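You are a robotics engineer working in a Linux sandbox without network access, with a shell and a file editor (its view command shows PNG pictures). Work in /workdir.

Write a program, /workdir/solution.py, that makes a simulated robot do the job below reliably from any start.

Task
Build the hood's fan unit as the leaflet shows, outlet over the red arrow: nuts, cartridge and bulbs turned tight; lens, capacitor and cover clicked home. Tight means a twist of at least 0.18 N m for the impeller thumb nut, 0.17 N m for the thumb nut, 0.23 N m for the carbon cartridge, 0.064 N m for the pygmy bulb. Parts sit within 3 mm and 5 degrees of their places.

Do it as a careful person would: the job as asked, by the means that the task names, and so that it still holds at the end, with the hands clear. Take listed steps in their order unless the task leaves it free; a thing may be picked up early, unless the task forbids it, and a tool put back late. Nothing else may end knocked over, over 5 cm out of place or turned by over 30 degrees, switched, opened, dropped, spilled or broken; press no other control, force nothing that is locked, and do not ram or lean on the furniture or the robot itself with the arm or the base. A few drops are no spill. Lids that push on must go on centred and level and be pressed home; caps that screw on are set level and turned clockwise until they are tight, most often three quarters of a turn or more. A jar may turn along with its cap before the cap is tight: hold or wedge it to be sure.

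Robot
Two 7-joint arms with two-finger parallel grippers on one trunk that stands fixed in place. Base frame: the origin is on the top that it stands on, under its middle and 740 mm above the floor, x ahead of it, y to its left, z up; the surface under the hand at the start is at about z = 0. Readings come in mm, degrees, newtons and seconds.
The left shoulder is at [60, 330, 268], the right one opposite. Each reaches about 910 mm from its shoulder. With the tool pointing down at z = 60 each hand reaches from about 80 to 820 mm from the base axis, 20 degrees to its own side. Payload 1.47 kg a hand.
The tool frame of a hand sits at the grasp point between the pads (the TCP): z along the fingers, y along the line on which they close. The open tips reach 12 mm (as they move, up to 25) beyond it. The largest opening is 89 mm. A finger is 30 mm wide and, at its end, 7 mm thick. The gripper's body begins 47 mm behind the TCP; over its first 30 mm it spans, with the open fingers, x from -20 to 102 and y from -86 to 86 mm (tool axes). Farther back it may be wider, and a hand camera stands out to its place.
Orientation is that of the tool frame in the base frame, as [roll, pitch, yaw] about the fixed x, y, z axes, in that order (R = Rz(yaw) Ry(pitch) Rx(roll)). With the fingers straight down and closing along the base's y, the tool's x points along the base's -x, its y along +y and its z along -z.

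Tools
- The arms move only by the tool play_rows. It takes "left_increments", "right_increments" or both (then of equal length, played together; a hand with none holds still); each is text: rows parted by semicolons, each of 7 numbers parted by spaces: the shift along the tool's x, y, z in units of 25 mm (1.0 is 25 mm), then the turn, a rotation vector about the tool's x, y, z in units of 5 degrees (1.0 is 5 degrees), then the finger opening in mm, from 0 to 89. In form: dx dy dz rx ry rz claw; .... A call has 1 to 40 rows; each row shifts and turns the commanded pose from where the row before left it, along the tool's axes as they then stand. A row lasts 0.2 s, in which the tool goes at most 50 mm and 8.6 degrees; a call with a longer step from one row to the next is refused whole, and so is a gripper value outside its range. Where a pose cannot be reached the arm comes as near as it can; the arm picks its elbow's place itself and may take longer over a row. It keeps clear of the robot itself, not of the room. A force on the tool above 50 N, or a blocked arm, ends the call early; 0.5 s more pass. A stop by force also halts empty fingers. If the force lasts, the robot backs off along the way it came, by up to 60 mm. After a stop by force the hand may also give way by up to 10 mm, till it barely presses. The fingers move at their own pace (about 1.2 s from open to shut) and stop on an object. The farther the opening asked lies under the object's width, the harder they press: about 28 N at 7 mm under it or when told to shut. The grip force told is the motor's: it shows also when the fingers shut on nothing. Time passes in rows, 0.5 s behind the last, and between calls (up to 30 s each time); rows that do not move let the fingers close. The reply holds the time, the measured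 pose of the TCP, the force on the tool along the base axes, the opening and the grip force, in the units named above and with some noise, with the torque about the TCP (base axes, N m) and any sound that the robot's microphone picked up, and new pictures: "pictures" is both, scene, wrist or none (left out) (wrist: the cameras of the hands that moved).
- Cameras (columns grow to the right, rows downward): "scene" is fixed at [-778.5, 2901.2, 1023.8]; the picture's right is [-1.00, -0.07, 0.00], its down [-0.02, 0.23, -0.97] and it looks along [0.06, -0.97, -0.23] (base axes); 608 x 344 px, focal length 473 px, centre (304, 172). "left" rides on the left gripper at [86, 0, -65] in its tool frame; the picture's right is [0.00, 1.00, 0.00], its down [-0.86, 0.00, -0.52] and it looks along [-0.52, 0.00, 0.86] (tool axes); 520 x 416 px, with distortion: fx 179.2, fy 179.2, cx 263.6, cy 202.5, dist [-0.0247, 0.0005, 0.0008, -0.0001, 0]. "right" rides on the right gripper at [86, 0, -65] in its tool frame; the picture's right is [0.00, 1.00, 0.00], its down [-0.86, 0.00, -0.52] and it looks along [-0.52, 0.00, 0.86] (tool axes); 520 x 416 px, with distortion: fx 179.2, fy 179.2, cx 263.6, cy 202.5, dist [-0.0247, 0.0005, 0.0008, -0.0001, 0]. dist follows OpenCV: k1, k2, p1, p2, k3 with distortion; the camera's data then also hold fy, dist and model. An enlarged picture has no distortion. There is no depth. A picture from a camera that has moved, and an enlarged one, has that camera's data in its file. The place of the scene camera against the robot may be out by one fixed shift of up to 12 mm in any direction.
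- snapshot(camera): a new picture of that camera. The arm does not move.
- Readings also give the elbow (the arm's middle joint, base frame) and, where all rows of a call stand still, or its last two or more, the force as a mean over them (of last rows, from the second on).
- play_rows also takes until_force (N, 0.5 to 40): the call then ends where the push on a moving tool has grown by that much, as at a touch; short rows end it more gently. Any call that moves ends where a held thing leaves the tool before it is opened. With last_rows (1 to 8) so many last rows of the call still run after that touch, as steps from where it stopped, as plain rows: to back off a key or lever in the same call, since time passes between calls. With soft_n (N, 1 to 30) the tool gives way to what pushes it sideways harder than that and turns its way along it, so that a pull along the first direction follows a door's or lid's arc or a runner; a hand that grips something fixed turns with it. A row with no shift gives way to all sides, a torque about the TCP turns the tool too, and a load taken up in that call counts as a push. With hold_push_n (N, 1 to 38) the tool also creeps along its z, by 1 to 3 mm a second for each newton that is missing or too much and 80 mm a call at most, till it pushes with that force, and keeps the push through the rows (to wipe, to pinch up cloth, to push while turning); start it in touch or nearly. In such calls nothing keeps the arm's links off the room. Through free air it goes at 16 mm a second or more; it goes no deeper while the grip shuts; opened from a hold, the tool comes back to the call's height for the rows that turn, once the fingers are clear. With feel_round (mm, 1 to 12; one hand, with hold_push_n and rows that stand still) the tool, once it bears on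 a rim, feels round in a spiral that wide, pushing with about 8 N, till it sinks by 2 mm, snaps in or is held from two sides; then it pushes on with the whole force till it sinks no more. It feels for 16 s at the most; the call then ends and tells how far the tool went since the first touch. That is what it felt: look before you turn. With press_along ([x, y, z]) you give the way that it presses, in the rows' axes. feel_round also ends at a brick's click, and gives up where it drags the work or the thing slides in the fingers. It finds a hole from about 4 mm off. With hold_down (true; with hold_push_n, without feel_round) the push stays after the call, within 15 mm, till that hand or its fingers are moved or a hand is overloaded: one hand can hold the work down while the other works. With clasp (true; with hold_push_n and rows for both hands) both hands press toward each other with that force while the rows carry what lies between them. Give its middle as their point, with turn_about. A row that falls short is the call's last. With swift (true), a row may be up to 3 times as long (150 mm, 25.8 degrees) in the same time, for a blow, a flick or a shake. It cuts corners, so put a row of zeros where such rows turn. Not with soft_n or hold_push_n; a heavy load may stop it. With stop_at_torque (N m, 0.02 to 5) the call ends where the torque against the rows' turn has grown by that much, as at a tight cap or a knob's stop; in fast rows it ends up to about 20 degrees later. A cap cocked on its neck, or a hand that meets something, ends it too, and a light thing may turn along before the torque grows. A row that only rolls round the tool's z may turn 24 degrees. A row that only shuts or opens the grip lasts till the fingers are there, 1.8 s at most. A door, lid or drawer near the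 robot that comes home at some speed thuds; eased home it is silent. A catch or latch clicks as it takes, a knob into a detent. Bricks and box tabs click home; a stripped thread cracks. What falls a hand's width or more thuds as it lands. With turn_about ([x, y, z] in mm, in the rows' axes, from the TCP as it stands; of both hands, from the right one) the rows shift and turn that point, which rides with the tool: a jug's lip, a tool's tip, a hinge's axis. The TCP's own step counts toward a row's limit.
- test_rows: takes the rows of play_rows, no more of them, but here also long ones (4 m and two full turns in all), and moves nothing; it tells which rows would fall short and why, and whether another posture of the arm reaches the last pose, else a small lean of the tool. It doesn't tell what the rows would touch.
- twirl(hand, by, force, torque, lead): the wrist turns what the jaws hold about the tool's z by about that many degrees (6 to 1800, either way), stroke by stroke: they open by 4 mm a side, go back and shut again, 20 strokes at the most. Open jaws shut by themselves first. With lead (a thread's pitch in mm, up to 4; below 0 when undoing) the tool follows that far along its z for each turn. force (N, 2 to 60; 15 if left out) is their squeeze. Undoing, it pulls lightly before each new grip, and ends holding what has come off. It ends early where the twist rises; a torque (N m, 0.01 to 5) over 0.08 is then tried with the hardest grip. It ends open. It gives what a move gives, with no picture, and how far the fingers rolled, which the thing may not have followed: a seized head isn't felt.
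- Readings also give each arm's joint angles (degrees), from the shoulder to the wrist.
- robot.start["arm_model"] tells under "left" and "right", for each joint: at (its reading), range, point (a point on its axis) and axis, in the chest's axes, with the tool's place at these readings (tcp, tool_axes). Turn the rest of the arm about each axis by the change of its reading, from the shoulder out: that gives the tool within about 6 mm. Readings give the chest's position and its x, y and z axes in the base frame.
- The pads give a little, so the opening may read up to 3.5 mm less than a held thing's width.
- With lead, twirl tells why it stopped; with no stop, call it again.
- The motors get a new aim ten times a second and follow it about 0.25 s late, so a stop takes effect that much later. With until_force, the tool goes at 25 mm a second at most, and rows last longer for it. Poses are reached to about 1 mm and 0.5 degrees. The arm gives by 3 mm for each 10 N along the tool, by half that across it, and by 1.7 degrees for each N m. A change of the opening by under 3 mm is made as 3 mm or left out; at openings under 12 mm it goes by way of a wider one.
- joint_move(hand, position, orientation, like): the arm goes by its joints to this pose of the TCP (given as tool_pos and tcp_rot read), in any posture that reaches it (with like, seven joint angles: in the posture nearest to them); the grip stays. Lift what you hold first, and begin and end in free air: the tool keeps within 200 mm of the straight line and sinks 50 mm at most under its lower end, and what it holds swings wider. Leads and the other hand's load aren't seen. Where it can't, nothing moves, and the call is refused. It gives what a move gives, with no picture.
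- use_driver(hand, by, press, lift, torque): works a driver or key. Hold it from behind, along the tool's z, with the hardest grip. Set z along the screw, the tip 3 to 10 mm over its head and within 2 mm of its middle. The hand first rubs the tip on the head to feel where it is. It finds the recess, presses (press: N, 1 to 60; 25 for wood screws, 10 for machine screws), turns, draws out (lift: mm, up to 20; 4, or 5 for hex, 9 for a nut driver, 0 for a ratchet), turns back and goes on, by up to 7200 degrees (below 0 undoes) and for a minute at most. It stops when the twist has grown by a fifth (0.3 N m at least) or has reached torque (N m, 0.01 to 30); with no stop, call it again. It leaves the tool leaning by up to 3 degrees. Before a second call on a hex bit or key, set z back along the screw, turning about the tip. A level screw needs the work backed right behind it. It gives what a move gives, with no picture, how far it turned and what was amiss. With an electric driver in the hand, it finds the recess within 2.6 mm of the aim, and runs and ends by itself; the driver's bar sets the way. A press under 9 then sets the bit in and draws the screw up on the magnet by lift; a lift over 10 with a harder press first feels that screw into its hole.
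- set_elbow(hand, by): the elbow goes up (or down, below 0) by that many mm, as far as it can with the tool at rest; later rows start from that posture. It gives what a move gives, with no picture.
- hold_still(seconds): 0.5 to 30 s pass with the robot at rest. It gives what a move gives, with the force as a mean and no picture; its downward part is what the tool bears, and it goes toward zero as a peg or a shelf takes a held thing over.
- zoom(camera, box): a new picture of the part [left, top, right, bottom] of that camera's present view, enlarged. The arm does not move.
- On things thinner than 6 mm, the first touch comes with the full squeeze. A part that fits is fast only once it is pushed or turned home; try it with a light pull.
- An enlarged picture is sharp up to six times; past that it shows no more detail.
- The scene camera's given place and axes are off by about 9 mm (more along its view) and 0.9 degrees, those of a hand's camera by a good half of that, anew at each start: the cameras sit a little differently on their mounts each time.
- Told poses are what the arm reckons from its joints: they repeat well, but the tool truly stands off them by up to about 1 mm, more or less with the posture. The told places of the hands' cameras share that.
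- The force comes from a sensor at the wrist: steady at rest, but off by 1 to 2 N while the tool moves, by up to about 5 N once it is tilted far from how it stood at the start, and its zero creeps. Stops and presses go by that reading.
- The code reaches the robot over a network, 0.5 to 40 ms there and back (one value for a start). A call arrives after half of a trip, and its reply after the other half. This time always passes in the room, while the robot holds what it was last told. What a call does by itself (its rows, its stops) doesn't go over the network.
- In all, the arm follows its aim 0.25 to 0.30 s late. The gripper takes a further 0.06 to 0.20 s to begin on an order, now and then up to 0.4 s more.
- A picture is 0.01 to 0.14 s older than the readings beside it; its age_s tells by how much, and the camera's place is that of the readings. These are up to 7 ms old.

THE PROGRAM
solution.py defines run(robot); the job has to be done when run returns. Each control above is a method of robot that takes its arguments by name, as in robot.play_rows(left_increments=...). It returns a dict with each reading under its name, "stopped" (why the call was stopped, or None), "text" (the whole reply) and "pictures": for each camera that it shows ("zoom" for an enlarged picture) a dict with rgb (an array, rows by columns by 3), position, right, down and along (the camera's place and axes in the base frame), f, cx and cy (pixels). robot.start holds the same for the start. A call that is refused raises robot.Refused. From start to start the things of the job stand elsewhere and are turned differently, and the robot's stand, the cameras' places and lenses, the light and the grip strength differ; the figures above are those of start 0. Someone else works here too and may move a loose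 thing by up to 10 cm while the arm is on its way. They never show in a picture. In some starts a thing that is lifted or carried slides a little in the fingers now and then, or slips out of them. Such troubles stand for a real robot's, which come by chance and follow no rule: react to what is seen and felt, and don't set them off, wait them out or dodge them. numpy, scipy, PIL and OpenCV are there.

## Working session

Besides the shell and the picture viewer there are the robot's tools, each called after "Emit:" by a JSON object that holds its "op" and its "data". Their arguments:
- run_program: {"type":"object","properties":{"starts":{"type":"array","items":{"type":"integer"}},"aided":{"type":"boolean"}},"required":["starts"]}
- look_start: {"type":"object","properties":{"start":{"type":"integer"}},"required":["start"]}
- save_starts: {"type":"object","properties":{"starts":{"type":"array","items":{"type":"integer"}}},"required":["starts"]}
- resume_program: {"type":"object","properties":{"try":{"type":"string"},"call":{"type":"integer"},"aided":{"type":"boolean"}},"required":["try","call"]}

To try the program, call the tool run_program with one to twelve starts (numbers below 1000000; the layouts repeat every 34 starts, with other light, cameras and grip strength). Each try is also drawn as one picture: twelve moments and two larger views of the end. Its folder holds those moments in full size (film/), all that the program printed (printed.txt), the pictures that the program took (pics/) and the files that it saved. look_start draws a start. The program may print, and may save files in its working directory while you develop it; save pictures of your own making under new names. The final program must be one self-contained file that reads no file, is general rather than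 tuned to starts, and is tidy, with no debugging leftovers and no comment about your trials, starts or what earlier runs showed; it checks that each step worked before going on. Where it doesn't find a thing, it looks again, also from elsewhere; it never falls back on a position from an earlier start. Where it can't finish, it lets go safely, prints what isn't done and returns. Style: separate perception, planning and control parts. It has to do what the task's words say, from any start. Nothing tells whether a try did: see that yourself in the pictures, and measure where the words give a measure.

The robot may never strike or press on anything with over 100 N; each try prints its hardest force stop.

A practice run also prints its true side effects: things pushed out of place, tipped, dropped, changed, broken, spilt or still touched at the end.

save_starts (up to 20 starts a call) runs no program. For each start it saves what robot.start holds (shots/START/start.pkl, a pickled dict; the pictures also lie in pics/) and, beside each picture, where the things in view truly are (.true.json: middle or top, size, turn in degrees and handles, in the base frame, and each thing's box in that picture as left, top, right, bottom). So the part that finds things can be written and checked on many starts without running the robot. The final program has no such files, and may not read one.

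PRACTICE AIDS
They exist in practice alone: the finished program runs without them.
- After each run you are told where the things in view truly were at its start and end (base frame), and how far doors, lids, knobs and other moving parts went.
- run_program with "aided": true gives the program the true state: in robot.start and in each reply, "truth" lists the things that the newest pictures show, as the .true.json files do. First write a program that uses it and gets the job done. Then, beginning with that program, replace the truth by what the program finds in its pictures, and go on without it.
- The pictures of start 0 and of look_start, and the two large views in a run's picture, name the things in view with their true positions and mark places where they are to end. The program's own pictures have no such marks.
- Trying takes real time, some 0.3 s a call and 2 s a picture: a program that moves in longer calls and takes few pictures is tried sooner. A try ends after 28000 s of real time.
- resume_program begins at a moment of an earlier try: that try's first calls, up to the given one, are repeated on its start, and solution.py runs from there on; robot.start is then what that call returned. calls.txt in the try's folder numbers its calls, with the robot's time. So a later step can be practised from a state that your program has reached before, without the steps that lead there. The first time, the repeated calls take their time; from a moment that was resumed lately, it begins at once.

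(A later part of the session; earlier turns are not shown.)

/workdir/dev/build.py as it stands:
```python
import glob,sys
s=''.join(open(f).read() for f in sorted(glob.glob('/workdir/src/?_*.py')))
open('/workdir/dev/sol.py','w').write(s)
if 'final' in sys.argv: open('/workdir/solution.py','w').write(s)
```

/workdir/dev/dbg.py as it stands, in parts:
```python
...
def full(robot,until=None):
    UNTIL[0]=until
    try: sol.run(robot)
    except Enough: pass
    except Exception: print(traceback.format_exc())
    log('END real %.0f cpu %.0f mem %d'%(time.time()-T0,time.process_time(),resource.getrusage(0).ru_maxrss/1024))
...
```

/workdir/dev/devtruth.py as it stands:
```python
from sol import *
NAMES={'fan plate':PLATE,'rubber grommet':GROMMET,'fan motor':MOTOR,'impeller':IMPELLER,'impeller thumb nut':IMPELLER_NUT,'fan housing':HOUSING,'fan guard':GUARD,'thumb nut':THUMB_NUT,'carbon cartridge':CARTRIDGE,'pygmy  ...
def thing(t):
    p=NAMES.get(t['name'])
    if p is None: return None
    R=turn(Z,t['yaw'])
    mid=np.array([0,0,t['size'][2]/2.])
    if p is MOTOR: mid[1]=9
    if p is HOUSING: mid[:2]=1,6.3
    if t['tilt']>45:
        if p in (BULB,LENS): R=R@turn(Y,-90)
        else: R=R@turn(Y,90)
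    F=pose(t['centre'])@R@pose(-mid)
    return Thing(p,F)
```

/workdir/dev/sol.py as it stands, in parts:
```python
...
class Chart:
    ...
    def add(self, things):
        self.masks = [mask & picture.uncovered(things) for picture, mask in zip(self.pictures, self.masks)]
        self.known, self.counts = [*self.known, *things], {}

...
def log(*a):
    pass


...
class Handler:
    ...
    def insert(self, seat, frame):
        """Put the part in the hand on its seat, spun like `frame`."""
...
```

```bash
cd /workdir && cat src/f_control.py; sed -n 1,260p src/h_job.py
```

```text
# =============================================================================
# Control: one arm, its gripper and its camera
# =============================================================================

class Trouble(Exception):
    """A step did not go as it should."""


class Link:
    """The robot, with its latest readings."""

    def __init__(self, robot):
        self.robot, self.readings = robot, robot.start
        self.clicked = False   # whether a catch has been heard

    def call(self, tool, **arguments):
        try:
            reply = getattr(self.robot, tool)(**arguments)
        except self.robot.Refused as refusal:
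            raise Trouble(f"{tool} was refused: {refusal}") from None
        if "left_tool_pos" in reply:
            self.readings = reply
            self.clicked |= any("snap" in line or "click" in line for line in reply["text"].splitlines() if "heard" in line)
        return reply


ROW_SHIFT, ROW_TURN, MOST_ROWS = 25.0, 5.0, 40


class Arm:
    def __init__(self, link, hand):
        self.link, self.hand = link, hand
        start = link.readings
        chest = pose(start["chest position"], np.array(start["chest axes"]).T)
        self.kinematics = Kinematics(start["arm_model"][hand], chest)
        lens = start["pictures"][hand]
        self.focal, self.centre = lens["f"], np.array([lens["cx"], lens["cy"]])
        self.size = np.array(np.shape(lens["rgb"])[1::-1])
        self.eye, self.blinds = Eye(), []
        self.aim = self.tool        # the commanded pose
        self.grip = FULL_OPENING    # the commanded opening

    def reading(self, name):
        return np.array(self.link.readings[f"{self.hand}_{name}"], float)

    @property
    def tool(self):
        return pose(self.reading("tool_pos"), Rotation.from_euler("xyz", self.reading("tcp_rot"), True).as_matrix())

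    @property
    def joints(self):
        return self.reading("joint angles")

    @property
    def width(self):
        return float(self.reading("width"))

    def rows(self, path, step, turn_step):
        """Rows along a path of poses, each at most `step` mm and `turn_step` degrees long."""
        knots = [self.aim, *path]
        turns = [rotation_vector(inverse(a) @ b) for a, b in zip(knots, knots[1:])]
        places = np.array([knot[:3, 3] for knot in knots])
        lengths = np.maximum(np.linalg.norm(np.diff(places, axis=0), axis=1) / step,
                             np.linalg.norm(turns, axis=1) / turn_step)
        marks = np.r_[0, np.cumsum(lengths + 1e-6)]
        rows, before = [], self.aim
        for mark in np.linspace(0, marks[-1], int(marks[-1] - 1e-3) + 2)[1:]:
            i = min(np.searchsorted(marks, mark) - 1, len(turns) - 1)
            share = (mark - marks[i]) / (marks[i + 1] - marks[i])
            after = pose(places[i] + share * (places[i + 1] - places[i]),
                         (knots[i] @ twist(np.r_[0, 0, 0, share * turns[i]]))[:3, :3])
            change, before = inverse(before) @ after, after
            rows.append(np.r_[change[:3, 3] / ROW_SHIFT, rotation_vector(change) / ROW_TURN])
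        return rows

    def increments(self, rows):
        text = ";".join(" ".join(f"{value:.6f}" for value in (*row, self.grip)) for row in rows)
        return {f"{self.hand}_increments": text}

    def play(self, rows, **options):
        """Play rows; returns the last reply."""
        for first in range(0, len(rows), MOST_ROWS):
            batch = rows[first:first + MOST_ROWS]
            reply = self.link.call("play_rows", **self.increments(batch), **options)
            for row in batch:
                self.aim = self.aim @ twist(np.r_[row[:3] * ROW_SHIFT, row[3:] * ROW_TURN])
            if reply["stopped"] or "out of reach" in reply["text"] or "hold_push_n" in options:
                self.aim = self.tool
                break
        return reply

    def move(self, *path, step=42.0, turn_step=8.0, still=1, **options):
        return self.play(self.rows(path, step, turn_step) + [np.zeros(6)] * still, **options)

    def go(self, *path, **options):
        """A move through free air, which has to arrive."""
        reply = self.move(*path, **options)
        if reply["stopped"] or np.linalg.norm(self.tool[:3, 3] - path[-1][:3, 3]) > 6:
            raise Trouble(f"the {self.hand} arm did not get through: {reply['stopped'] or 'out of reach'}")

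    def reaches(self, *path):
        stretch = 1 + len(self.rows(path, 42.0, 8.0)) // MOST_ROWS
        reply = self.link.call("test_rows", **self.increments(self.rows(path, 42.0 * stretch, 8.0 * stretch)))
        if "short by" in reply["text"]: log("test_rows", reply["text"][reply["text"].find("(row"):][:150])
        return "short by" not in reply["text"]

    def jump(self, tool, like=None):
        """Go by the joints, into the easiest posture or one `like` another. Returns whether there was a way."""
        joints = self.kinematics.postures([tool], like)[0][0]
        angles = Rotation.from_matrix(tool[:3, :3]).as_euler("xyz", degrees=True)
        try:
            reply = self.link.call("joint_move", hand=self.hand, position=tool[:3, 3].tolist(),
                                   orientation=angles.tolist(), like=joints.tolist())
        except Trouble:
            return False
        self.aim = tool
        if reply["stopped"]:
            self.aim = self.tool
            raise Trouble(f"the {self.hand} arm was stopped: {reply['stopped']}")
        return True

    def settle(self, tool):
        """Come to a pose as closely as the arm's steps allow, unless something is felt in the way."""
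        self.go(tool, step=5.0, until_force=7)
        for _ in range(2):
            error = tool[:3, 3] - self.tool[:3, 3]
            if np.abs(error[:2]).max() < 0.62 and abs(error[2]) < 0.9:
                break
            self.go(pose(np.where(np.abs(error) > 0.55, error, 0)) @ self.aim)
        self.aim = tool

        self.grip = float(np.clip(opening, 0, FULL_OPENING))
        return self.play([np.zeros(6)] * 2)

    def holding(self):
        """Whether something keeps the fingers from the opening asked."""
        return self.width > self.grip + 1.5

    def twist(self):
        return self.reading("ft_torque")[2]

    def roll(self, angle, pitch=0.0, pace=23.5, still=0, **options):
        """Turn about the tool's z, following a thread of this pitch."""
        count = int(abs(angle) / pace) + 1
        row = np.r_[0, 0, pitch * angle / 360 / ROW_SHIFT, 0, 0, angle / ROW_TURN] / count
        return self.play([row] * count + [np.zeros(6)] * still, **options)

    def lower(self, height, force, step=2.5):
        """Go straight down to this height, or until the push has grown by `force`."""
        return self.move(shift(z=height - self.tool[2, 3]) @ self.aim, step=step, until_force=force, still=0)

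    def feel_round(self, width):
        """Feel for a hole below what the hand holds."""
        down = -self.aim[2, :3]
        return self.play([np.zeros(6)] * 3, hold_push_n=8, feel_round=width, press_along=down.tolist())

    def picture(self, box):
        reply = self.link.call("zoom", camera=self.hand, box=[float(value) for value in box])
        hand = Thing(Part("hand", hand_shape(round(self.width))[1]), self.tool)
        return Picture(reply["pictures"]["zoom"], self.eye, [hand, *self.blinds])

    def look_at(self, points, border=10.0):
        """An enlarged picture that takes in these points, and `border` mm around them."""
        local = apply(inverse(self.tool @ CAMERA @ self.eye.mount), points)
        depth = np.maximum(local[:, 2:], 30)
        slant = local[:, :2] / depth
        low = np.maximum(self.centre + self.focal * (slant - border / depth).min(0), 0)
        high = np.minimum(self.centre + self.focal * (slant + border / depth).max(0), self.size)
        half = self.size / 2 * np.clip(((high - low) / self.size).max(), 1 / 6, 1)
        middle = np.clip((low + high) / 2, half, self.size - half)
        return self.picture([*(middle - half), *(middle + half)])

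    def tiles(self):
        """Four enlarged pictures of all that the camera sees ahead of the hand."""
        step = 0.32 * self.size
        corners = [np.array([self.centre[0] + i * step[0], j * step[1]]) for i in (-1, 0) for j in (0, 1)]
        return [self.picture([*corner, *(corner + step)]) for corner in corners]


# =============================================================================
# Control: getting about and looking round
# =============================================================================

def log(*a):
    pass


PASSING_HEIGHT = 105.0   # of an empty hand, over the table
CARRYING_HEIGHT = 45.0   # of a part, so that it hasn't far to fall


class Pilot:
    """Moves one arm at a time, with the other parked."""

    def __init__(self, robot):
        self.link = Link(robot)
        self.arms = {hand: Arm(self.link, hand) for hand in HANDS}
        self.planner = Planner({hand: arm.kinematics for hand, arm in self.arms.items()})
        self.world = World(self.planner.fixtures)
        self.parked = set()
        for arm in self.arms.values():
            arm.blinds = self.planner.fixtures

    def carrying_height(self, thing, start, end):
        """How high to carry a thing: low, but above the loose parts near its way."""
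        track = cKDTree(np.linspace(start[:2, 3], end[:2, 3], 20))
        near = [other for other in self.world.loose if other.part.grasps and other is not thing
                and track.query(other.middle[:2])[0] < other.part.shape.reach + thing.part.shape.reach + 110]
        return max([CARRYING_HEIGHT, *(other.surface()[:, 2].max() + 10 for other in near)])

    def glide(self, arm, tool, load=None, onward=()):
        """Go by rows, if the present posture gets there and on through the poses `onward`. Returns whether it did."""
        body, height = hand_outline(round(arm.grip))[1], PASSING_HEIGHT
        if load:
            body = np.r_[body, apply(load.held, thinned(load.thing.part.shape.surface, 10))]
            height = self.carrying_height(load.thing, arm.aim, tool)
        path = self.planner.route(arm.hand, arm.aim, arm.joints, tool, body, height, self.world.room(load and load.thing))
        if path is None or not arm.reaches(*path, *onward):
            log("no glide", path is None)
            return False
        arm.go(*path, step=35 if load else 45)
        return True

    def rise(self, arm, load=None):
        above = self.planner.clear_above(arm.hand, arm.aim)
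        if np.linalg.norm(above[:3, 3] - arm.aim[:3, 3]) > 20 and not self.glide(arm, above, load):
            arm.move(shift(z=above[2, 3] - arm.aim[2, 3]) @ arm.aim, above)

    def swing(self, arm, tool, like=None):
        """Go by the joints from one high pose to another."""
        side = SIDE[arm.hand]
        if not (arm.jump(tool, like) or any(arm.jump(shift(x, side * y, 340) @ downward(side * 45)) and arm.jump(tool, like)
                                            for x, y in ((330, 560), (400, 200)))):
            raise Trouble(f"the {arm.hand} arm found no way")

    def travel(self, arm, tool, load=None, onward=()):
        """Take the hand to a pose from which it can go `onward`: directly, or else over everything."""
        if not self.glide(arm, tool, load, onward):
            self.rise(arm, load)
            self.swing(arm, self.planner.clear_above(arm.hand, tool), arm.kinematics.postures([tool, *onward])[0][-1])
            if not self.glide(arm, tool, load, onward):
                raise Trouble(f"the {arm.hand} arm found no way down")

    def park(self, arm):
        if arm.hand not in self.parked:
            self.rise(arm)
            self.swing(arm, parking(arm.hand))
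            self.parked.add(arm.hand)

    def use(self, hand):
        """The arm of this hand, with the other out of its way."""
        for other in self.arms.values():
            if other.hand != hand:
                self.park(other)
        self.parked.discard(hand)
        return self.arms[hand]

    def survey(self, x, stops):
        """Pictures of the whole table."""
        pictures = []
        for hand, ys in stops.items():
            arm = self.use(hand)
            arm.grip = FULL_OPENING
            self.rise(arm)
            self.swing(arm, viewpoint(hand, x, ys[0]))
            for y in ys:
                arm.go(viewpoint(hand, x, y))
                pictures += arm.tiles()
            arm.eye.learn_wood([picture for picture in pictures if picture.eye is arm.eye])
        return pictures

    def calibrate(self, hand):
        """Find how a camera sits on its mount, from views of the plate."""
        arm, plate = self.use(hand), self.world.plate
        sweep = self.planner.calibration_sweep(hand, plate, self.world.room())
        if sweep is None:
            raise Trouble(f"the {hand} hand can't get over the plate")
        views = [sweep.tool @ turn(Z, roll) for roll in np.linspace(max(sweep.first, -120), min(sweep.last, 120), 4)]
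        self.travel(arm, shift(z=110) @ views[0])
        pictures = [arm.look_at(plate.surface())]
        for view in views:
            arm.go(view)
            pictures += arm.tiles()
        fit = fit_edges(pictures, [plate], plate.frame, [7, 7, 0.5, 0.1, 0.1, 2], (10, 10, 8, 8, *COARSE),
                        mount_freedom=np.array([5, 5, 5, 0.6, 0.6, 0.6]))
        log("mount", hand, sweep.first, sweep.last, arm.eye.mount[:3, 3], rotation_vector(arm.eye.mount), fit.support)
        plate.frame = fit.motion @ plate.frame
        return fit.support > 0.5

    def take_stock(self):
        """Find the plate, calibrate the cameras on it, and find everything else."""
        pictures = []
        for x, stops in SURVEYS:
            pictures += self.survey(x, stops)
            if self.world.plate is None:
                self.world.find_plate(pictures)
                if self.world.plate and not all(self.calibrate(hand) for hand in HANDS):
                    self.world.plate = None
            if self.world.plate:
                self.world.review(pictures)
                if not any(part.grasps for part in self.world.missing()):
                    return
        if self.world.plate is None:
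            raise Trouble("the plate wasn't found")

    def views(self, target, offsets, count):
        """Take a hand to the easiest few of the places at which its camera has these offsets from `target`."""
        for _, hand, tool in self.planner.lookouts(target, target + np.array(offsets), self.world.room())[:count]:
            arm = self.use(hand)
            arm.grip = FULL_OPENING
            self.travel(arm, tool)
            yield arm

    def check_plate(self):
        offsets = [(*polar(130, angle), 400) for angle in range(0, 360, 60)]
        pictures = [picture for arm in self.views(self.world.plate.frame[:3, 3], offsets, 2) for picture in arm.tiles()]
        if pictures:
            self.world.follow_plate(pictures)

    def look_round(self, place, part):
        """Look afresh at the table round a place, and at all of it if that leaves the part missing."""
        pictures = []
        for arm in self.views(place * [1, 1, 0], [(*polar(110, angle), 370) for angle in range(0, 360, 72)], 3):
            pictures += arm.tiles()
            self.world.review(pictures, place)
            if part not in self.world.missing():
                return
        for x, stops in SURVEYS:
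            self.world.review(self.survey(x, stops))
            if part not in self.world.missing():
                return

    def find_top(self, thing):
        """Look at the ends of a thing, and turn its pose over if its top is at the other one."""
        axis, evidence = thing.frame[:3, 2], 0.0
        angles = range(0, 360, 60) if abs(axis[2]) > 0.9 else heading(axis) + np.array([0, 180, 25, 205, -25, 155])
        for arm in self.views(thing.middle, [(*polar(175, angle), 230) for angle in angles], 3):
            picture = arm.look_at(thing.surface(), 20)
            if self.world.confirm([picture], thing, 4, COARSE) is False:
                raise Trouble(f"the {thing.part.name} isn't where it was")
            evidence += uprightness(picture, thing, self.world.things(thing))
            log("ends", thing.part.name, end_hues(picture, thing, self.world.things(thing)), evidence)
            if abs(evidence) > 0.7:
                break
        if evidence < 0:
            thing.frame = thing.frame @ shift(z=thing.part.shape.high[2]) @ turn(X, 180)


# =============================================================================
# Control: the job
# =============================================================================

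LOOK_HEIGHT = 85.0    # over a grasp
SEATED = 2.7          # how far above its seat a part may seem to be
PATIENCE = 8          # troubles in one step


@dataclass
class Load:
    """A part in a hand."""
    arm: Arm
    thing: Thing
    hold: Hold          # how and where it was taken
    held: np.ndarray    # the part in the tool frame

    def follow(self):
        self.thing.frame = self.arm.tool @ self.held

    def tool_for(self, frame):
        return frame @ inverse(self.held)

    def check(self):
        if not self.arm.holding():
            raise Trouble(f"the {self.thing.part.name} slipped out")


class Handler:
    """Takes parts up, carries them and puts them where they belong."""

    def __init__(self, pilot):
        self.pilot, self.world, self.planner = pilot, pilot.world, pilot.planner
        self.arm, self.load = None, None
        self.target = None   # the pose at which the hand has its present task

    def reach(self, hand, tool, opening, height):
        """Take an empty hand to a height over a pose."""
        self.arm, self.target = self.pilot.use(hand), tool
        self.arm.grip = opening
        self.pilot.travel(self.arm, shift(z=height) @ tool, onward=[tool])

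    def pick(self, thing, hold):
        grasp, part, thing.frame = hold.grasp, thing.part, hold.frame
        self.reach(hold.hand, hold.tool, grasp.opening, LOOK_HEIGHT)
        tips = apply(hold.tool, [0, 0, finger_reach(grasp.width)])[2]
        arm, hover = self.arm, min(thing.surface()[:, 2].max() - tips + 12, 55)
        for doubt, spreads in ((5, COARSE), (2, (3, 2, 1.5, *FINE))):
            if self.world.confirm([arm.look_at(thing.surface(), 2 * doubt + 6)], thing, doubt, spreads) is False:
                self.target = None
                raise Trouble(f"the {part.name} isn't where it was")
            tool = thing.frame @ grasp.frame
            if self.world.room(thing).hand_gap(tool, grasp.opening) < -0.5:
                raise Trouble(f"there is no room round the {part.name}")
            if math.dist((shift(z=hover) @ tool)[:3, 3], arm.tool[:3, 3]) > 1.2:
                arm.settle(shift(z=hover) @ tool)
        arm.lower(tool[2, 3], 6, step=5)
        if arm.tool[2, 3] - tool[2, 3] > 3.5:
            raise Trouble(f"the fingers were stopped above the {part.name}")
        arm.set_grip(grasp.width - part.squeeze)
        log("gripped", arm.tool[:3, 3] - tool[:3, 3], arm.width, grasp.width, arm.reading("grasp_force"), arm.reading("ft_force"))
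        if not arm.holding() or abs(arm.width - grasp.width) > 3.5:
            arm.set_grip(grasp.opening)
            raise Trouble(f"the fingers missed the {part.name}")
        self.world.confirm([arm.look_at(thing.surface(), 9)], thing, 1.5, (2, 1.5, *FINE))
        hold.frame = thing.frame
        self.load = Load(arm, thing, hold, inverse(arm.tool) @ thing.frame)
        stopped = arm.move(shift(z=30) @ arm.aim, step=5, until_force=11)["stopped"]
        self.load.check()
        if stopped:
            arm.go(shift(z=tool[2, 3] - arm.aim[2, 3]) @ arm.aim, step=5)
            self.let_go()
            raise Trouble(f"the {part.name} doesn't come up")

    def carry(self, frame, height):
        """Take the part in the hand to a height over a pose. Returns a picture from which its hold is measured anew."""
        load, arm, thing = self.load, self.arm, self.load.thing
        self.target = load.tool_for(frame)
        self.pilot.travel(arm, shift(z=height) @ self.target, load, [self.target])
        load.check()
        load.follow()
        picture = arm.look_at(thing.surface(), 14)
        for freedom, spreads in (([0.7, 0.3, 1.5, 0.7, 2.5, 0.7], (3, 2.5, 2, 1.5, *FINE)),
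                                 ([4, 0.4, 6, 1, 10, 1], (10, 8, *COARSE))):
            fit = fit_edges([picture], [thing], arm.tool, freedom, spreads, self.world.things(thing))
            change = inverse(arm.tool) @ fit.motion @ arm.tool
            log("in hand", change[:3, 3], rotation_vector(change), fit.support, fit.points)
            if fit.support > 0.5:
                thing.frame = fit.motion @ thing.frame
```

```bash
cd /workdir && sed -n 261,620p src/h_job.py
```

```text
                break
        load.held = inverse(arm.tool) @ thing.frame
        return picture

    def let_go(self):
        self.arm.set_grip(self.load.hold.grasp.opening)
        self.load = None
        self.withdraw()

    def withdraw(self):
        self.arm.move(shift(z=60) @ self.arm.aim, step=20)

    def set_down(self, frame):
        self.carry(frame, 40)
        tool = self.load.tool_for(frame)
        self.arm.settle(shift(z=9) @ tool)
        self.arm.lower(tool[2, 3] - 5, 3, step=2)
        log("set down", self.arm.tool[2, 3] - tool[2, 3])
        if self.arm.tool[2, 3] - tool[2, 3] > 6:
            raise Trouble(f"something lies where the {self.load.thing.part.name} was to be set down")
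        self.load.thing.frame = frame
        self.let_go()

    def slide_plate(self, hold, slide):
        self.reach(hold.hand, hold.tool, hold.grasp.opening, LOOK_HEIGHT)
        arm, plate = self.arm, self.world.plate
        arm.settle(hold.tool)
        arm.set_grip(hold.grasp.width - PLATE.squeeze)
        arm.move(slide @ arm.aim, step=4, until_force=25, still=2)
        log("slid", (arm.tool - hold.tool)[:3, 3], arm.reading("ft_force"), arm.width)
        plate.frame = shift(*(arm.tool - hold.tool)[:2, 3]) @ plate.frame
        arm.set_grip(hold.grasp.opening)
        self.withdraw()

    def insert(self, seat, frame):
        """Put the part in the hand on its seat, spun like `frame`."""
        load, arm, plate = self.load, self.arm, self.world.plate
        spun = inverse(plate.frame) @ frame
        for width in (3, 5, 7):
            close = self.carry(plate.frame @ spun, seat.entry + 12)
            fit = fit_edges([close, arm.look_at(plate.surface(), 0)], self.world.assembly(), plate.frame,
                            [2, 2, 1, 0, 0, 0.8], (3, 2, 1.5, *FINE), [load.thing])
            log("plate", apply(fit.motion, frame[:3, 3]) - frame[:3, 3], rotation_vector(fit.motion), fit.support, fit.points)
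            if fit.support < 0.4:
                raise Trouble("the plate isn't where it was")
            plate.frame = fit.motion @ plate.frame
            tool = load.tool_for(plate.frame @ spun)
            arm.settle(shift(z=seat.entry + 4) @ tool)
            for force, feeling_above in ((3, np.inf), (8, seat.entry - 3.5), (8, 0)):
                if arm.tool[2, 3] - tool[2, 3] > feeling_above:
                    arm.feel_round(width)
                arm.lower(tool[2, 3] - 3, force)
                log("pushed", force, arm.tool[:3, 3] - tool[:3, 3], arm.reading("ft_force"))
                load.check()
                if arm.tool[2, 3] - tool[2, 3] < seat.gap:
                    load.follow()
                    return
            arm.go(shift(z=seat.entry + 12 + tool[2, 3] - arm.aim[2, 3]) @ arm.aim, step=8)
        raise Trouble(f"the {seat.part.name} doesn't go in")

    def press(self, thing, seat):
        """Press on a part with the fingertips, and again harder if it should have clicked and hasn't."""
        top = thing.part.shape.high[2]
        holds = self.planner.holds(pressing(top), ROUND, self.world.plate.frame @ seat.frame, self.world.room(thing))
        if not holds:
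            raise Trouble(f"there is no room to press on the {thing.part.name}")
        hold = min(holds.values(), key=lambda hold: hold.cost + HANDOVER_COST * (hold.hand != self.arm.hand))
        self.reach(hold.hand, hold.tool, hold.grasp.opening, seat.gap + 22)
        self.arm.set_grip(hold.grasp.opening)
        self.arm.settle(shift(z=seat.gap + 10) @ hold.tool)
        for force in (seat.push, 1.3 * seat.push):
            reply = self.arm.lower(hold.tool[2, 3] - 3 - force / 2.2, force, step=2)
            log("pressed", force, self.arm.tool[:3, 3] - hold.tool[:3, 3], self.arm.reading("ft_force"), bool(reply["stopped"]))
            if self.arm.link.clicked or not seat.clicks:
                break
        self.arm.move(shift(z=25) @ self.arm.aim, step=12)
        self.arm.grip = FULL_OPENING / 2
        self.withdraw()

    def make_safe(self):
        """After a trouble: put down what is held, or forget what has been lost, and draw the hand back."""
        load = self.load
        if load and self.arm.holding():
            self.withdraw()
            self.set_down(self.planner.resting_place(load.thing.part, load.hold, self.world.room(load.thing)))
        elif self.target is not None:
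            if load:
                load.follow()
                self.world.loose.remove(load.thing)
                self.load = None
            self.withdraw()
        self.target = None


class Turning:
    """Turns the part in the hand down its thread, stroke by stroke."""

    def __init__(self, handler, seat, thing):
        self.handler, self.thread, self.thing = handler, seat.thread, thing
        self.grasp, self.goal = seat.part.grasps[0], handler.world.plate.frame @ seat.frame
        self.thing.frame = pose(self.thing.frame[:3, 3]) @ turn(Z, heading(self.thing.frame[:2, 0]))
        sweeps = [handler.planner.sweep(hand, self.goal @ self.grasp.frame, self.grasp.width + SLACK,
                                        handler.world.room(self.thing), 40) for hand in HANDS]
        if not any(sweeps):
            raise Trouble(f"there is no room to turn the {seat.part.name}")
        self.sweep = min(filter(None, sweeps), key=lambda sweep: sweep.cost + HANDOVER_COST * (sweep.hand != self.arm.hand))
        self.zeros = []   # the twist that the wrist reads with nothing to turn
        log("sweep", self.sweep.hand, self.sweep.first, self.sweep.last, self.sweep.cost)

    @property
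    def arm(self):
        return self.handler.arm

    @property
    def roll(self):
        return self.sweep.roll(self.arm.aim)

    def measure(self):
        """See how far the part has gone down."""
        thing = self.thing
        fit = fit_edges([self.arm.look_at(thing.surface(), 12)], [thing], thing.frame, [0.4, 0.4, 3, 0, 0, 0],
                        (3, 2, 1.5, *FINE), self.handler.world.things(thing))
        log("measured", fit.support, fit.points)
        if fit.support > 0.33:
            thing.frame = fit.motion @ thing.frame

    def next_grip(self):
        """The pose from which the longest stroke can be made."""
        sweep, symmetry = self.sweep, self.thing.part.symmetry
        ahead = (sweep.roll(self.thing.frame @ self.grasp.frame) - sweep.first) % (360 / len(symmetry))
        tool = pose(self.thing.frame[:3, 3] - self.goal[:3, 3]) @ sweep.tool
        return tool @ turn(Z, sweep.first + (0 if symmetry is ROUND else ahead))

    def grip(self):
        self.zeros.append(self.arm.twist())
        self.arm.set_grip(self.grasp.width - self.thing.part.squeeze)
        if not self.arm.holding():
            raise Trouble(f"the {self.thing.part.name} isn't on its thread")

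    def take_hold(self):
        """Keep the present hold if it serves for turning; else take the part anew, from straight above."""
        handler, sweep = self.handler, self.sweep
        if handler.load:
            if sweep.hand == self.arm.hand and self.arm.aim[2, 2] < -0.99 and sweep.first <= self.roll <= sweep.last:
                handler.load = None
                self.zeros.append(self.arm.twist())
                return
            handler.let_go()
        handler.reach(sweep.hand, self.next_grip(), self.grasp.opening, 45)
        self.measure()
        self.arm.settle(shift(z=35) @ self.next_grip())
        self.arm.lower(self.next_grip()[2, 3], 6, step=5)
        self.grip()

    def wind_back(self):
        self.arm.set_grip(self.grasp.width + SLACK)
        if self.thing.part.symmetry is not ROUND:
            self.arm.go(shift(z=25) @ self.arm.aim)
        self.measure()
        self.arm.roll(self.sweep.roll(self.next_grip()) - self.roll)
        self.arm.go(self.next_grip(), step=5, until_force=7)
        self.grip()
        log("stroke", self.thing.frame[:3, 3] - self.goal[:3, 3], self.arm.width, self.zeros[-1])

    def is_tight(self, twists):
        """Whether these twists, one for each small step, show the thread's end: by their peak or by slipping fingers."""
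        over = np.array(twists) - self.thread.twist
        return bool(over[-1] > 0.16 or min(over[-2:]) > 0.06 or len(over) > 15 and np.median(over[-12:]) > 0.01)

    def tighten(self):
        """Returns whether the part got tight."""
        thread, twists, snug = self.thread, [0.0], False
        self.take_hold()
        try:
            for _ in range(90):
                if self.sweep.last - self.roll < 8:
                    self.wind_back()
                start = self.roll
                if snug:
                    self.arm.roll(thread.step, still=2)
                    twists.append(self.arm.twist() - np.median(self.zeros))
                    snug = len(twists) < 4 or max(twists[-3:]) > 0.035 + 0.1 * thread.twist
                else:
                    reply = self.arm.roll(self.sweep.last - start, thread.pitch, thread.pace, stop_at_torque=thread.snug)
                    snug, twists = bool(reply["stopped"]), [0.0]
                log("turned", self.sweep.roll(self.arm.tool) - start, snug, twists[-1], self.arm.reading("ft_force"))
                self.thing.frame = self.thing.frame @ turn(Z, start - self.roll)
                if self.is_tight(twists):
                    return True
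            return False
        finally:
            self.arm.set_grip(self.grasp.width + SLACK)
            self.handler.withdraw()


class Step:
    """One step of the leaflet."""

    def __init__(self, handler, seat):
        self.handler, self.seat = handler, seat
        self.pilot, self.world, self.planner = handler.pilot, handler.world, handler.planner
        self.thing = None        # the part that is being worked on
        self.oriented = []       # things whose ends have been told apart
        self.at_plate = False    # whether a hand has worked at the plate since that was last checked
        self.entered = False     # whether the part is on its guide
        self.tries = 0           # to make it fast, since it was put there
        self.fast = False

    @property
    def goal(self):
        return self.world.plate.frame @ self.seat.frame

    @property
    def height(self):
        return self.thing.frame[2, 3] - self.goal[2, 3]

    def choose(self):
        """The nearest part that can be taken, with its next pick and place."""
        part = self.seat.part
        things = [thing for thing in self.world.loose if thing.part is part]
        for self.thing in sorted(things, key=lambda thing: math.dist(thing.middle, self.goal[:3, 3])):
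            if part.ends_alike and self.thing not in self.oriented:
                self.pilot.find_top(self.thing)
                self.oriented.append(self.thing)
            plan = self.planner.transfer(self.thing, self.goal, self.seat.entry + 15, self.world.room(self.thing))
            if plan:
                return plan
        raise Trouble(f"there is no way to take the {part.name}" if things else f"the {part.name} wasn't found")

    def bring(self):
        """Take a part one move on toward its seat."""
        taking, placing, final = self.choose()
        log("==", self.seat.name, taking.hand, (self.seat.part.grasps + self.seat.part.last_resorts).index(taking.grasp), taking.cost, placing.cost, final)
        self.handler.pick(self.thing, taking)
        self.entered, self.fast, self.tries = False, False, 0
        if final:
            self.at_plate, self.pilot.link.clicked = True, False
            self.handler.insert(self.seat, placing.frame)
            self.entered = True
        else:
            self.handler.set_down(placing.frame)

    def fasten(self):
        """Turn or press the part home, as far as it needs that."""
        seat, link = self.seat, self.pilot.link
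        self.at_plate, self.tries = True, self.tries + 1
        if seat.thread:
            self.fast = Turning(self.handler, seat, self.thing).tighten()
            return
        if self.handler.load:
            self.handler.let_go()
        if seat.push and (self.tries > 1 or (not link.clicked if seat.clicks else self.height > 1.8)):
            self.handler.press(self.thing, seat)
        self.fast = link.clicked or not seat.clicks

    def is_home(self, arms):
        """Whether the part is fast, and these arms' cameras see it on its seat."""
        body = self.seat.part.shape.surface
        guide = np.r_[apply(self.goal, body), apply(self.goal, body) + min(self.seat.entry, 25) * Z]
        pictures = [arm.look_at(guide, 10) for arm in arms]
        seen = pictures and self.world.find_on_guide(pictures, self.thing, self.seat)
        log("fitted", self.seat.name, self.fast, seen, self.thing.frame[:3, 3] - self.goal[:3, 3])
        return bool(seen and self.fast and self.height < SEATED), seen

    def advance(self):
        """Do what comes next. Returns whether the step is done."""
        most_tries = 2 if self.seat.thread or self.seat.push else 1
        if not self.entered or self.tries >= most_tries or self.height > self.seat.gap + 1:
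            self.bring()
        if not self.entered:
            return False
        self.fasten()
        if not self.is_home([self.handler.arm])[0]:
            raise Trouble(f"the {self.seat.part.name} isn't home")
        return True

    def recover(self):
        """Find out afresh how things stand. Returns whether the step is done after all."""
        self.entered &= not (self.handler.load and self.handler.arm.holding())
        self.handler.make_safe()
        if self.at_plate:
            self.pilot.check_plate()
            self.at_plate = False
        if self.entered and self.thing in self.world.loose:
            offsets = [(*polar(100, angle), 200) for angle in range(0, 360, 45)]
            home, seen = self.is_home(self.pilot.views(apply(self.goal, self.seat.part.shape.middle), offsets, 2))
            if seen:
                return home
            self.world.loose.remove(self.thing)
        self.entered = False
        self.pilot.look_round((self.thing or self.world.plate).middle, self.seat.part)
        return False

    def run(self):
        troubles, unsure = 0, False
        for _ in range(4 * PATIENCE):
            try:
                done, unsure = self.recover() if unsure else self.advance(), False
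            except Trouble as trouble:
                print(f"{self.seat.name}: {trouble}")
                done, unsure, troubles = False, True, troubles + 1
                if self.handler.target is not None:
                    self.planner.setbacks.append((self.handler.arm.hand, self.handler.target))
            if not unsure:
                self.handler.target = None
            if done:
                self.world.mount(self.thing, self.seat)
                return
            if troubles == PATIENCE:
                break
        raise Trouble(f"the {self.seat.name} couldn't be fitted")


class Job:
    def __init__(self, robot):
        self.pilot = Pilot(robot)
        self.handler = Handler(self.pilot)
        self.world, self.planner = self.pilot.world, self.pilot.planner

    def make_room(self):
        """Draw the plate a little way off if it stands too near an arm's base to be worked on."""
        plate = self.world.plate
        plan = self.planner.is_cramped(plate.frame) and self.planner.plate_shift(plate, self.world.room(plate))
        if plan:
            try:
                self.handler.slide_plate(*plan)
            except Trouble as trouble:
                print(f"While making room: {trouble}")
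                self.handler.make_safe()
            self.pilot.check_plate()

    def fit(self, seat):
        Step(self.handler, seat).run()

    def finish(self):
        """Leave the hands empty and clear of the work."""
        parking_moves = [partial(self.pilot.park, arm) for arm in self.pilot.arms.values()]
        for move in [self.handler.make_safe] * 2 + parking_moves:
            try:
                move()
            except Trouble as trouble:
                print(f"While clearing away: {trouble}")

    def run(self):
        try:
            self.pilot.take_stock()
            self.make_room()
            for seat in STEPS:
                self.fit(seat)
        except Trouble as trouble:
            print(f"Giving up: {trouble}")
        self.finish()
        undone = [seat.name for seat in STEPS if seat not in self.world.mounted]
        print("Not done: " + ", ".join(undone) if undone else "The fan unit is built.")


def run(robot):
    Job(robot).run()
```

```bash
cd /workdir && python dev/build.py && cat > dev/undef.py <<'EOF'
import ast,sys,builtins,symtable
fn=sys.argv[1] if len(sys.argv)>1 else '/workdir/dev/sol.py'
src=open(fn).read()
top=symtable.symtable(src,fn,'exec')
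g={s.get_name() for s in top.get_symbols() if s.is_assigned() or s.is_imported() or s.is_namespace()}|set(dir(builtins))
used=set()
def walk(t):
    for s in t.get_symbols():
        if s.is_referenced():
            if s.is_global() or t is top:
                used.add(s.get_name())
                if s.get_name() not in g: print('UNDEF',t.get_name(),s.get_name())
        if t.get_type()=='function' and s.is_local() and not s.is_referenced() and not s.is_parameter() and s.get_name() not in('_','.0'):
            if not any(s.get_name() in [x.get_name() for x in c.get_symbols()] for c in t.get_children()): print('unused local',t.get_name(),s.get_name())
    for c in t.get_children(): walk(c)
walk(top)
print('unused globals',sorted({s.get_name() for s in top.get_symbols() if s.is_assigned() or s.is_imported() or s.is_namespace()}-used))
tree=ast.parse(src)
attrs={n.attr for n in ast.walk(tree) if isinstance(n,ast.Attribute) and isinstance(n.ctx,ast.Load)}
defs={n.name for c in ast.walk(tree) if isinstance(c,ast.ClassDef) for n in c.body if isinstance(n,ast.FunctionDef)}
print('unused methods',sorted(d for d in defs-attrs if not d.startswith('__')))
stores={n.attr for n in ast.walk(tree) if isinstance(n,ast.Attribute) and isinstance(n.ctx,ast.Store)}
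print('unread attrs',sorted(stores-attrs))
fields={n.target.id for c in ast.walk(tree) if isinstance(c,ast.ClassDef) for n in c.body if isinstance(n,ast.AnnAssign)}
print('unread fields',sorted(fields-attrs))
selfattrs={n.attr for n in ast.walk(tree) if isinstance(n,ast.Attribute) and isinstance(n.value,(ast.Name,ast.Attribute)) and (getattr(n.value,'id',None) in('self','arm','handler','pilot','world','planner','seat','load','hold','grasp','thing','part') or getattr(n.value,'attr',None) in ('arm','handler','pilot','world','planner','seat','load','hold','grasp','thing','part'))}
print('unknown attrs',sorted(selfattrs-defs-stores-fields))
print('long lines',[i+1 for i,l in enumerate(src.split('\n')) if len(l)>125 and 'log(' not in l])
EOF
timeout 60 python dev/undef.py && cd dev && timeout 100 python -c "import dbg; print('ok')"; ls /workdir/runs | tail -5; df -h /workdir | tail -1
```

```text
unused local edges rims
unused local edges kinds
unused local hand_shape slab
unused local hand_shape finger
unused local hand_shape linkage
unused local hand_shape side
unused local pinch tool
unused local fit_edges gradient
unused local guesses shown
unused local guesses ground
unused local review missing
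unused local free_spots score
unused local resting_place key
unused local plate_shift after
unused local lookouts eye
unused local clear_above aside
unused local route height
unused local tiles step
unused local carrying_height track
unused local is_home guide
unused globals ['run']
unused methods []
unread attrs []
unread fields []
unknown attrs []
long lines [474, 755, 883, 1345, 1402]
ok
031_start75
031_start78
031_start91
032_start100
033_start75
/dev/vda        252G  4.0G   78G   5% /
```

```bash
cd /workdir && cat > solution.py <<'EOF'
import sys
sys.path.insert(0,'/workdir/dev')
from dbg import *
def run(robot):
    full(robot)
EOF
cp solution.py dev/devsolution.py
```

```text
(no output)
```

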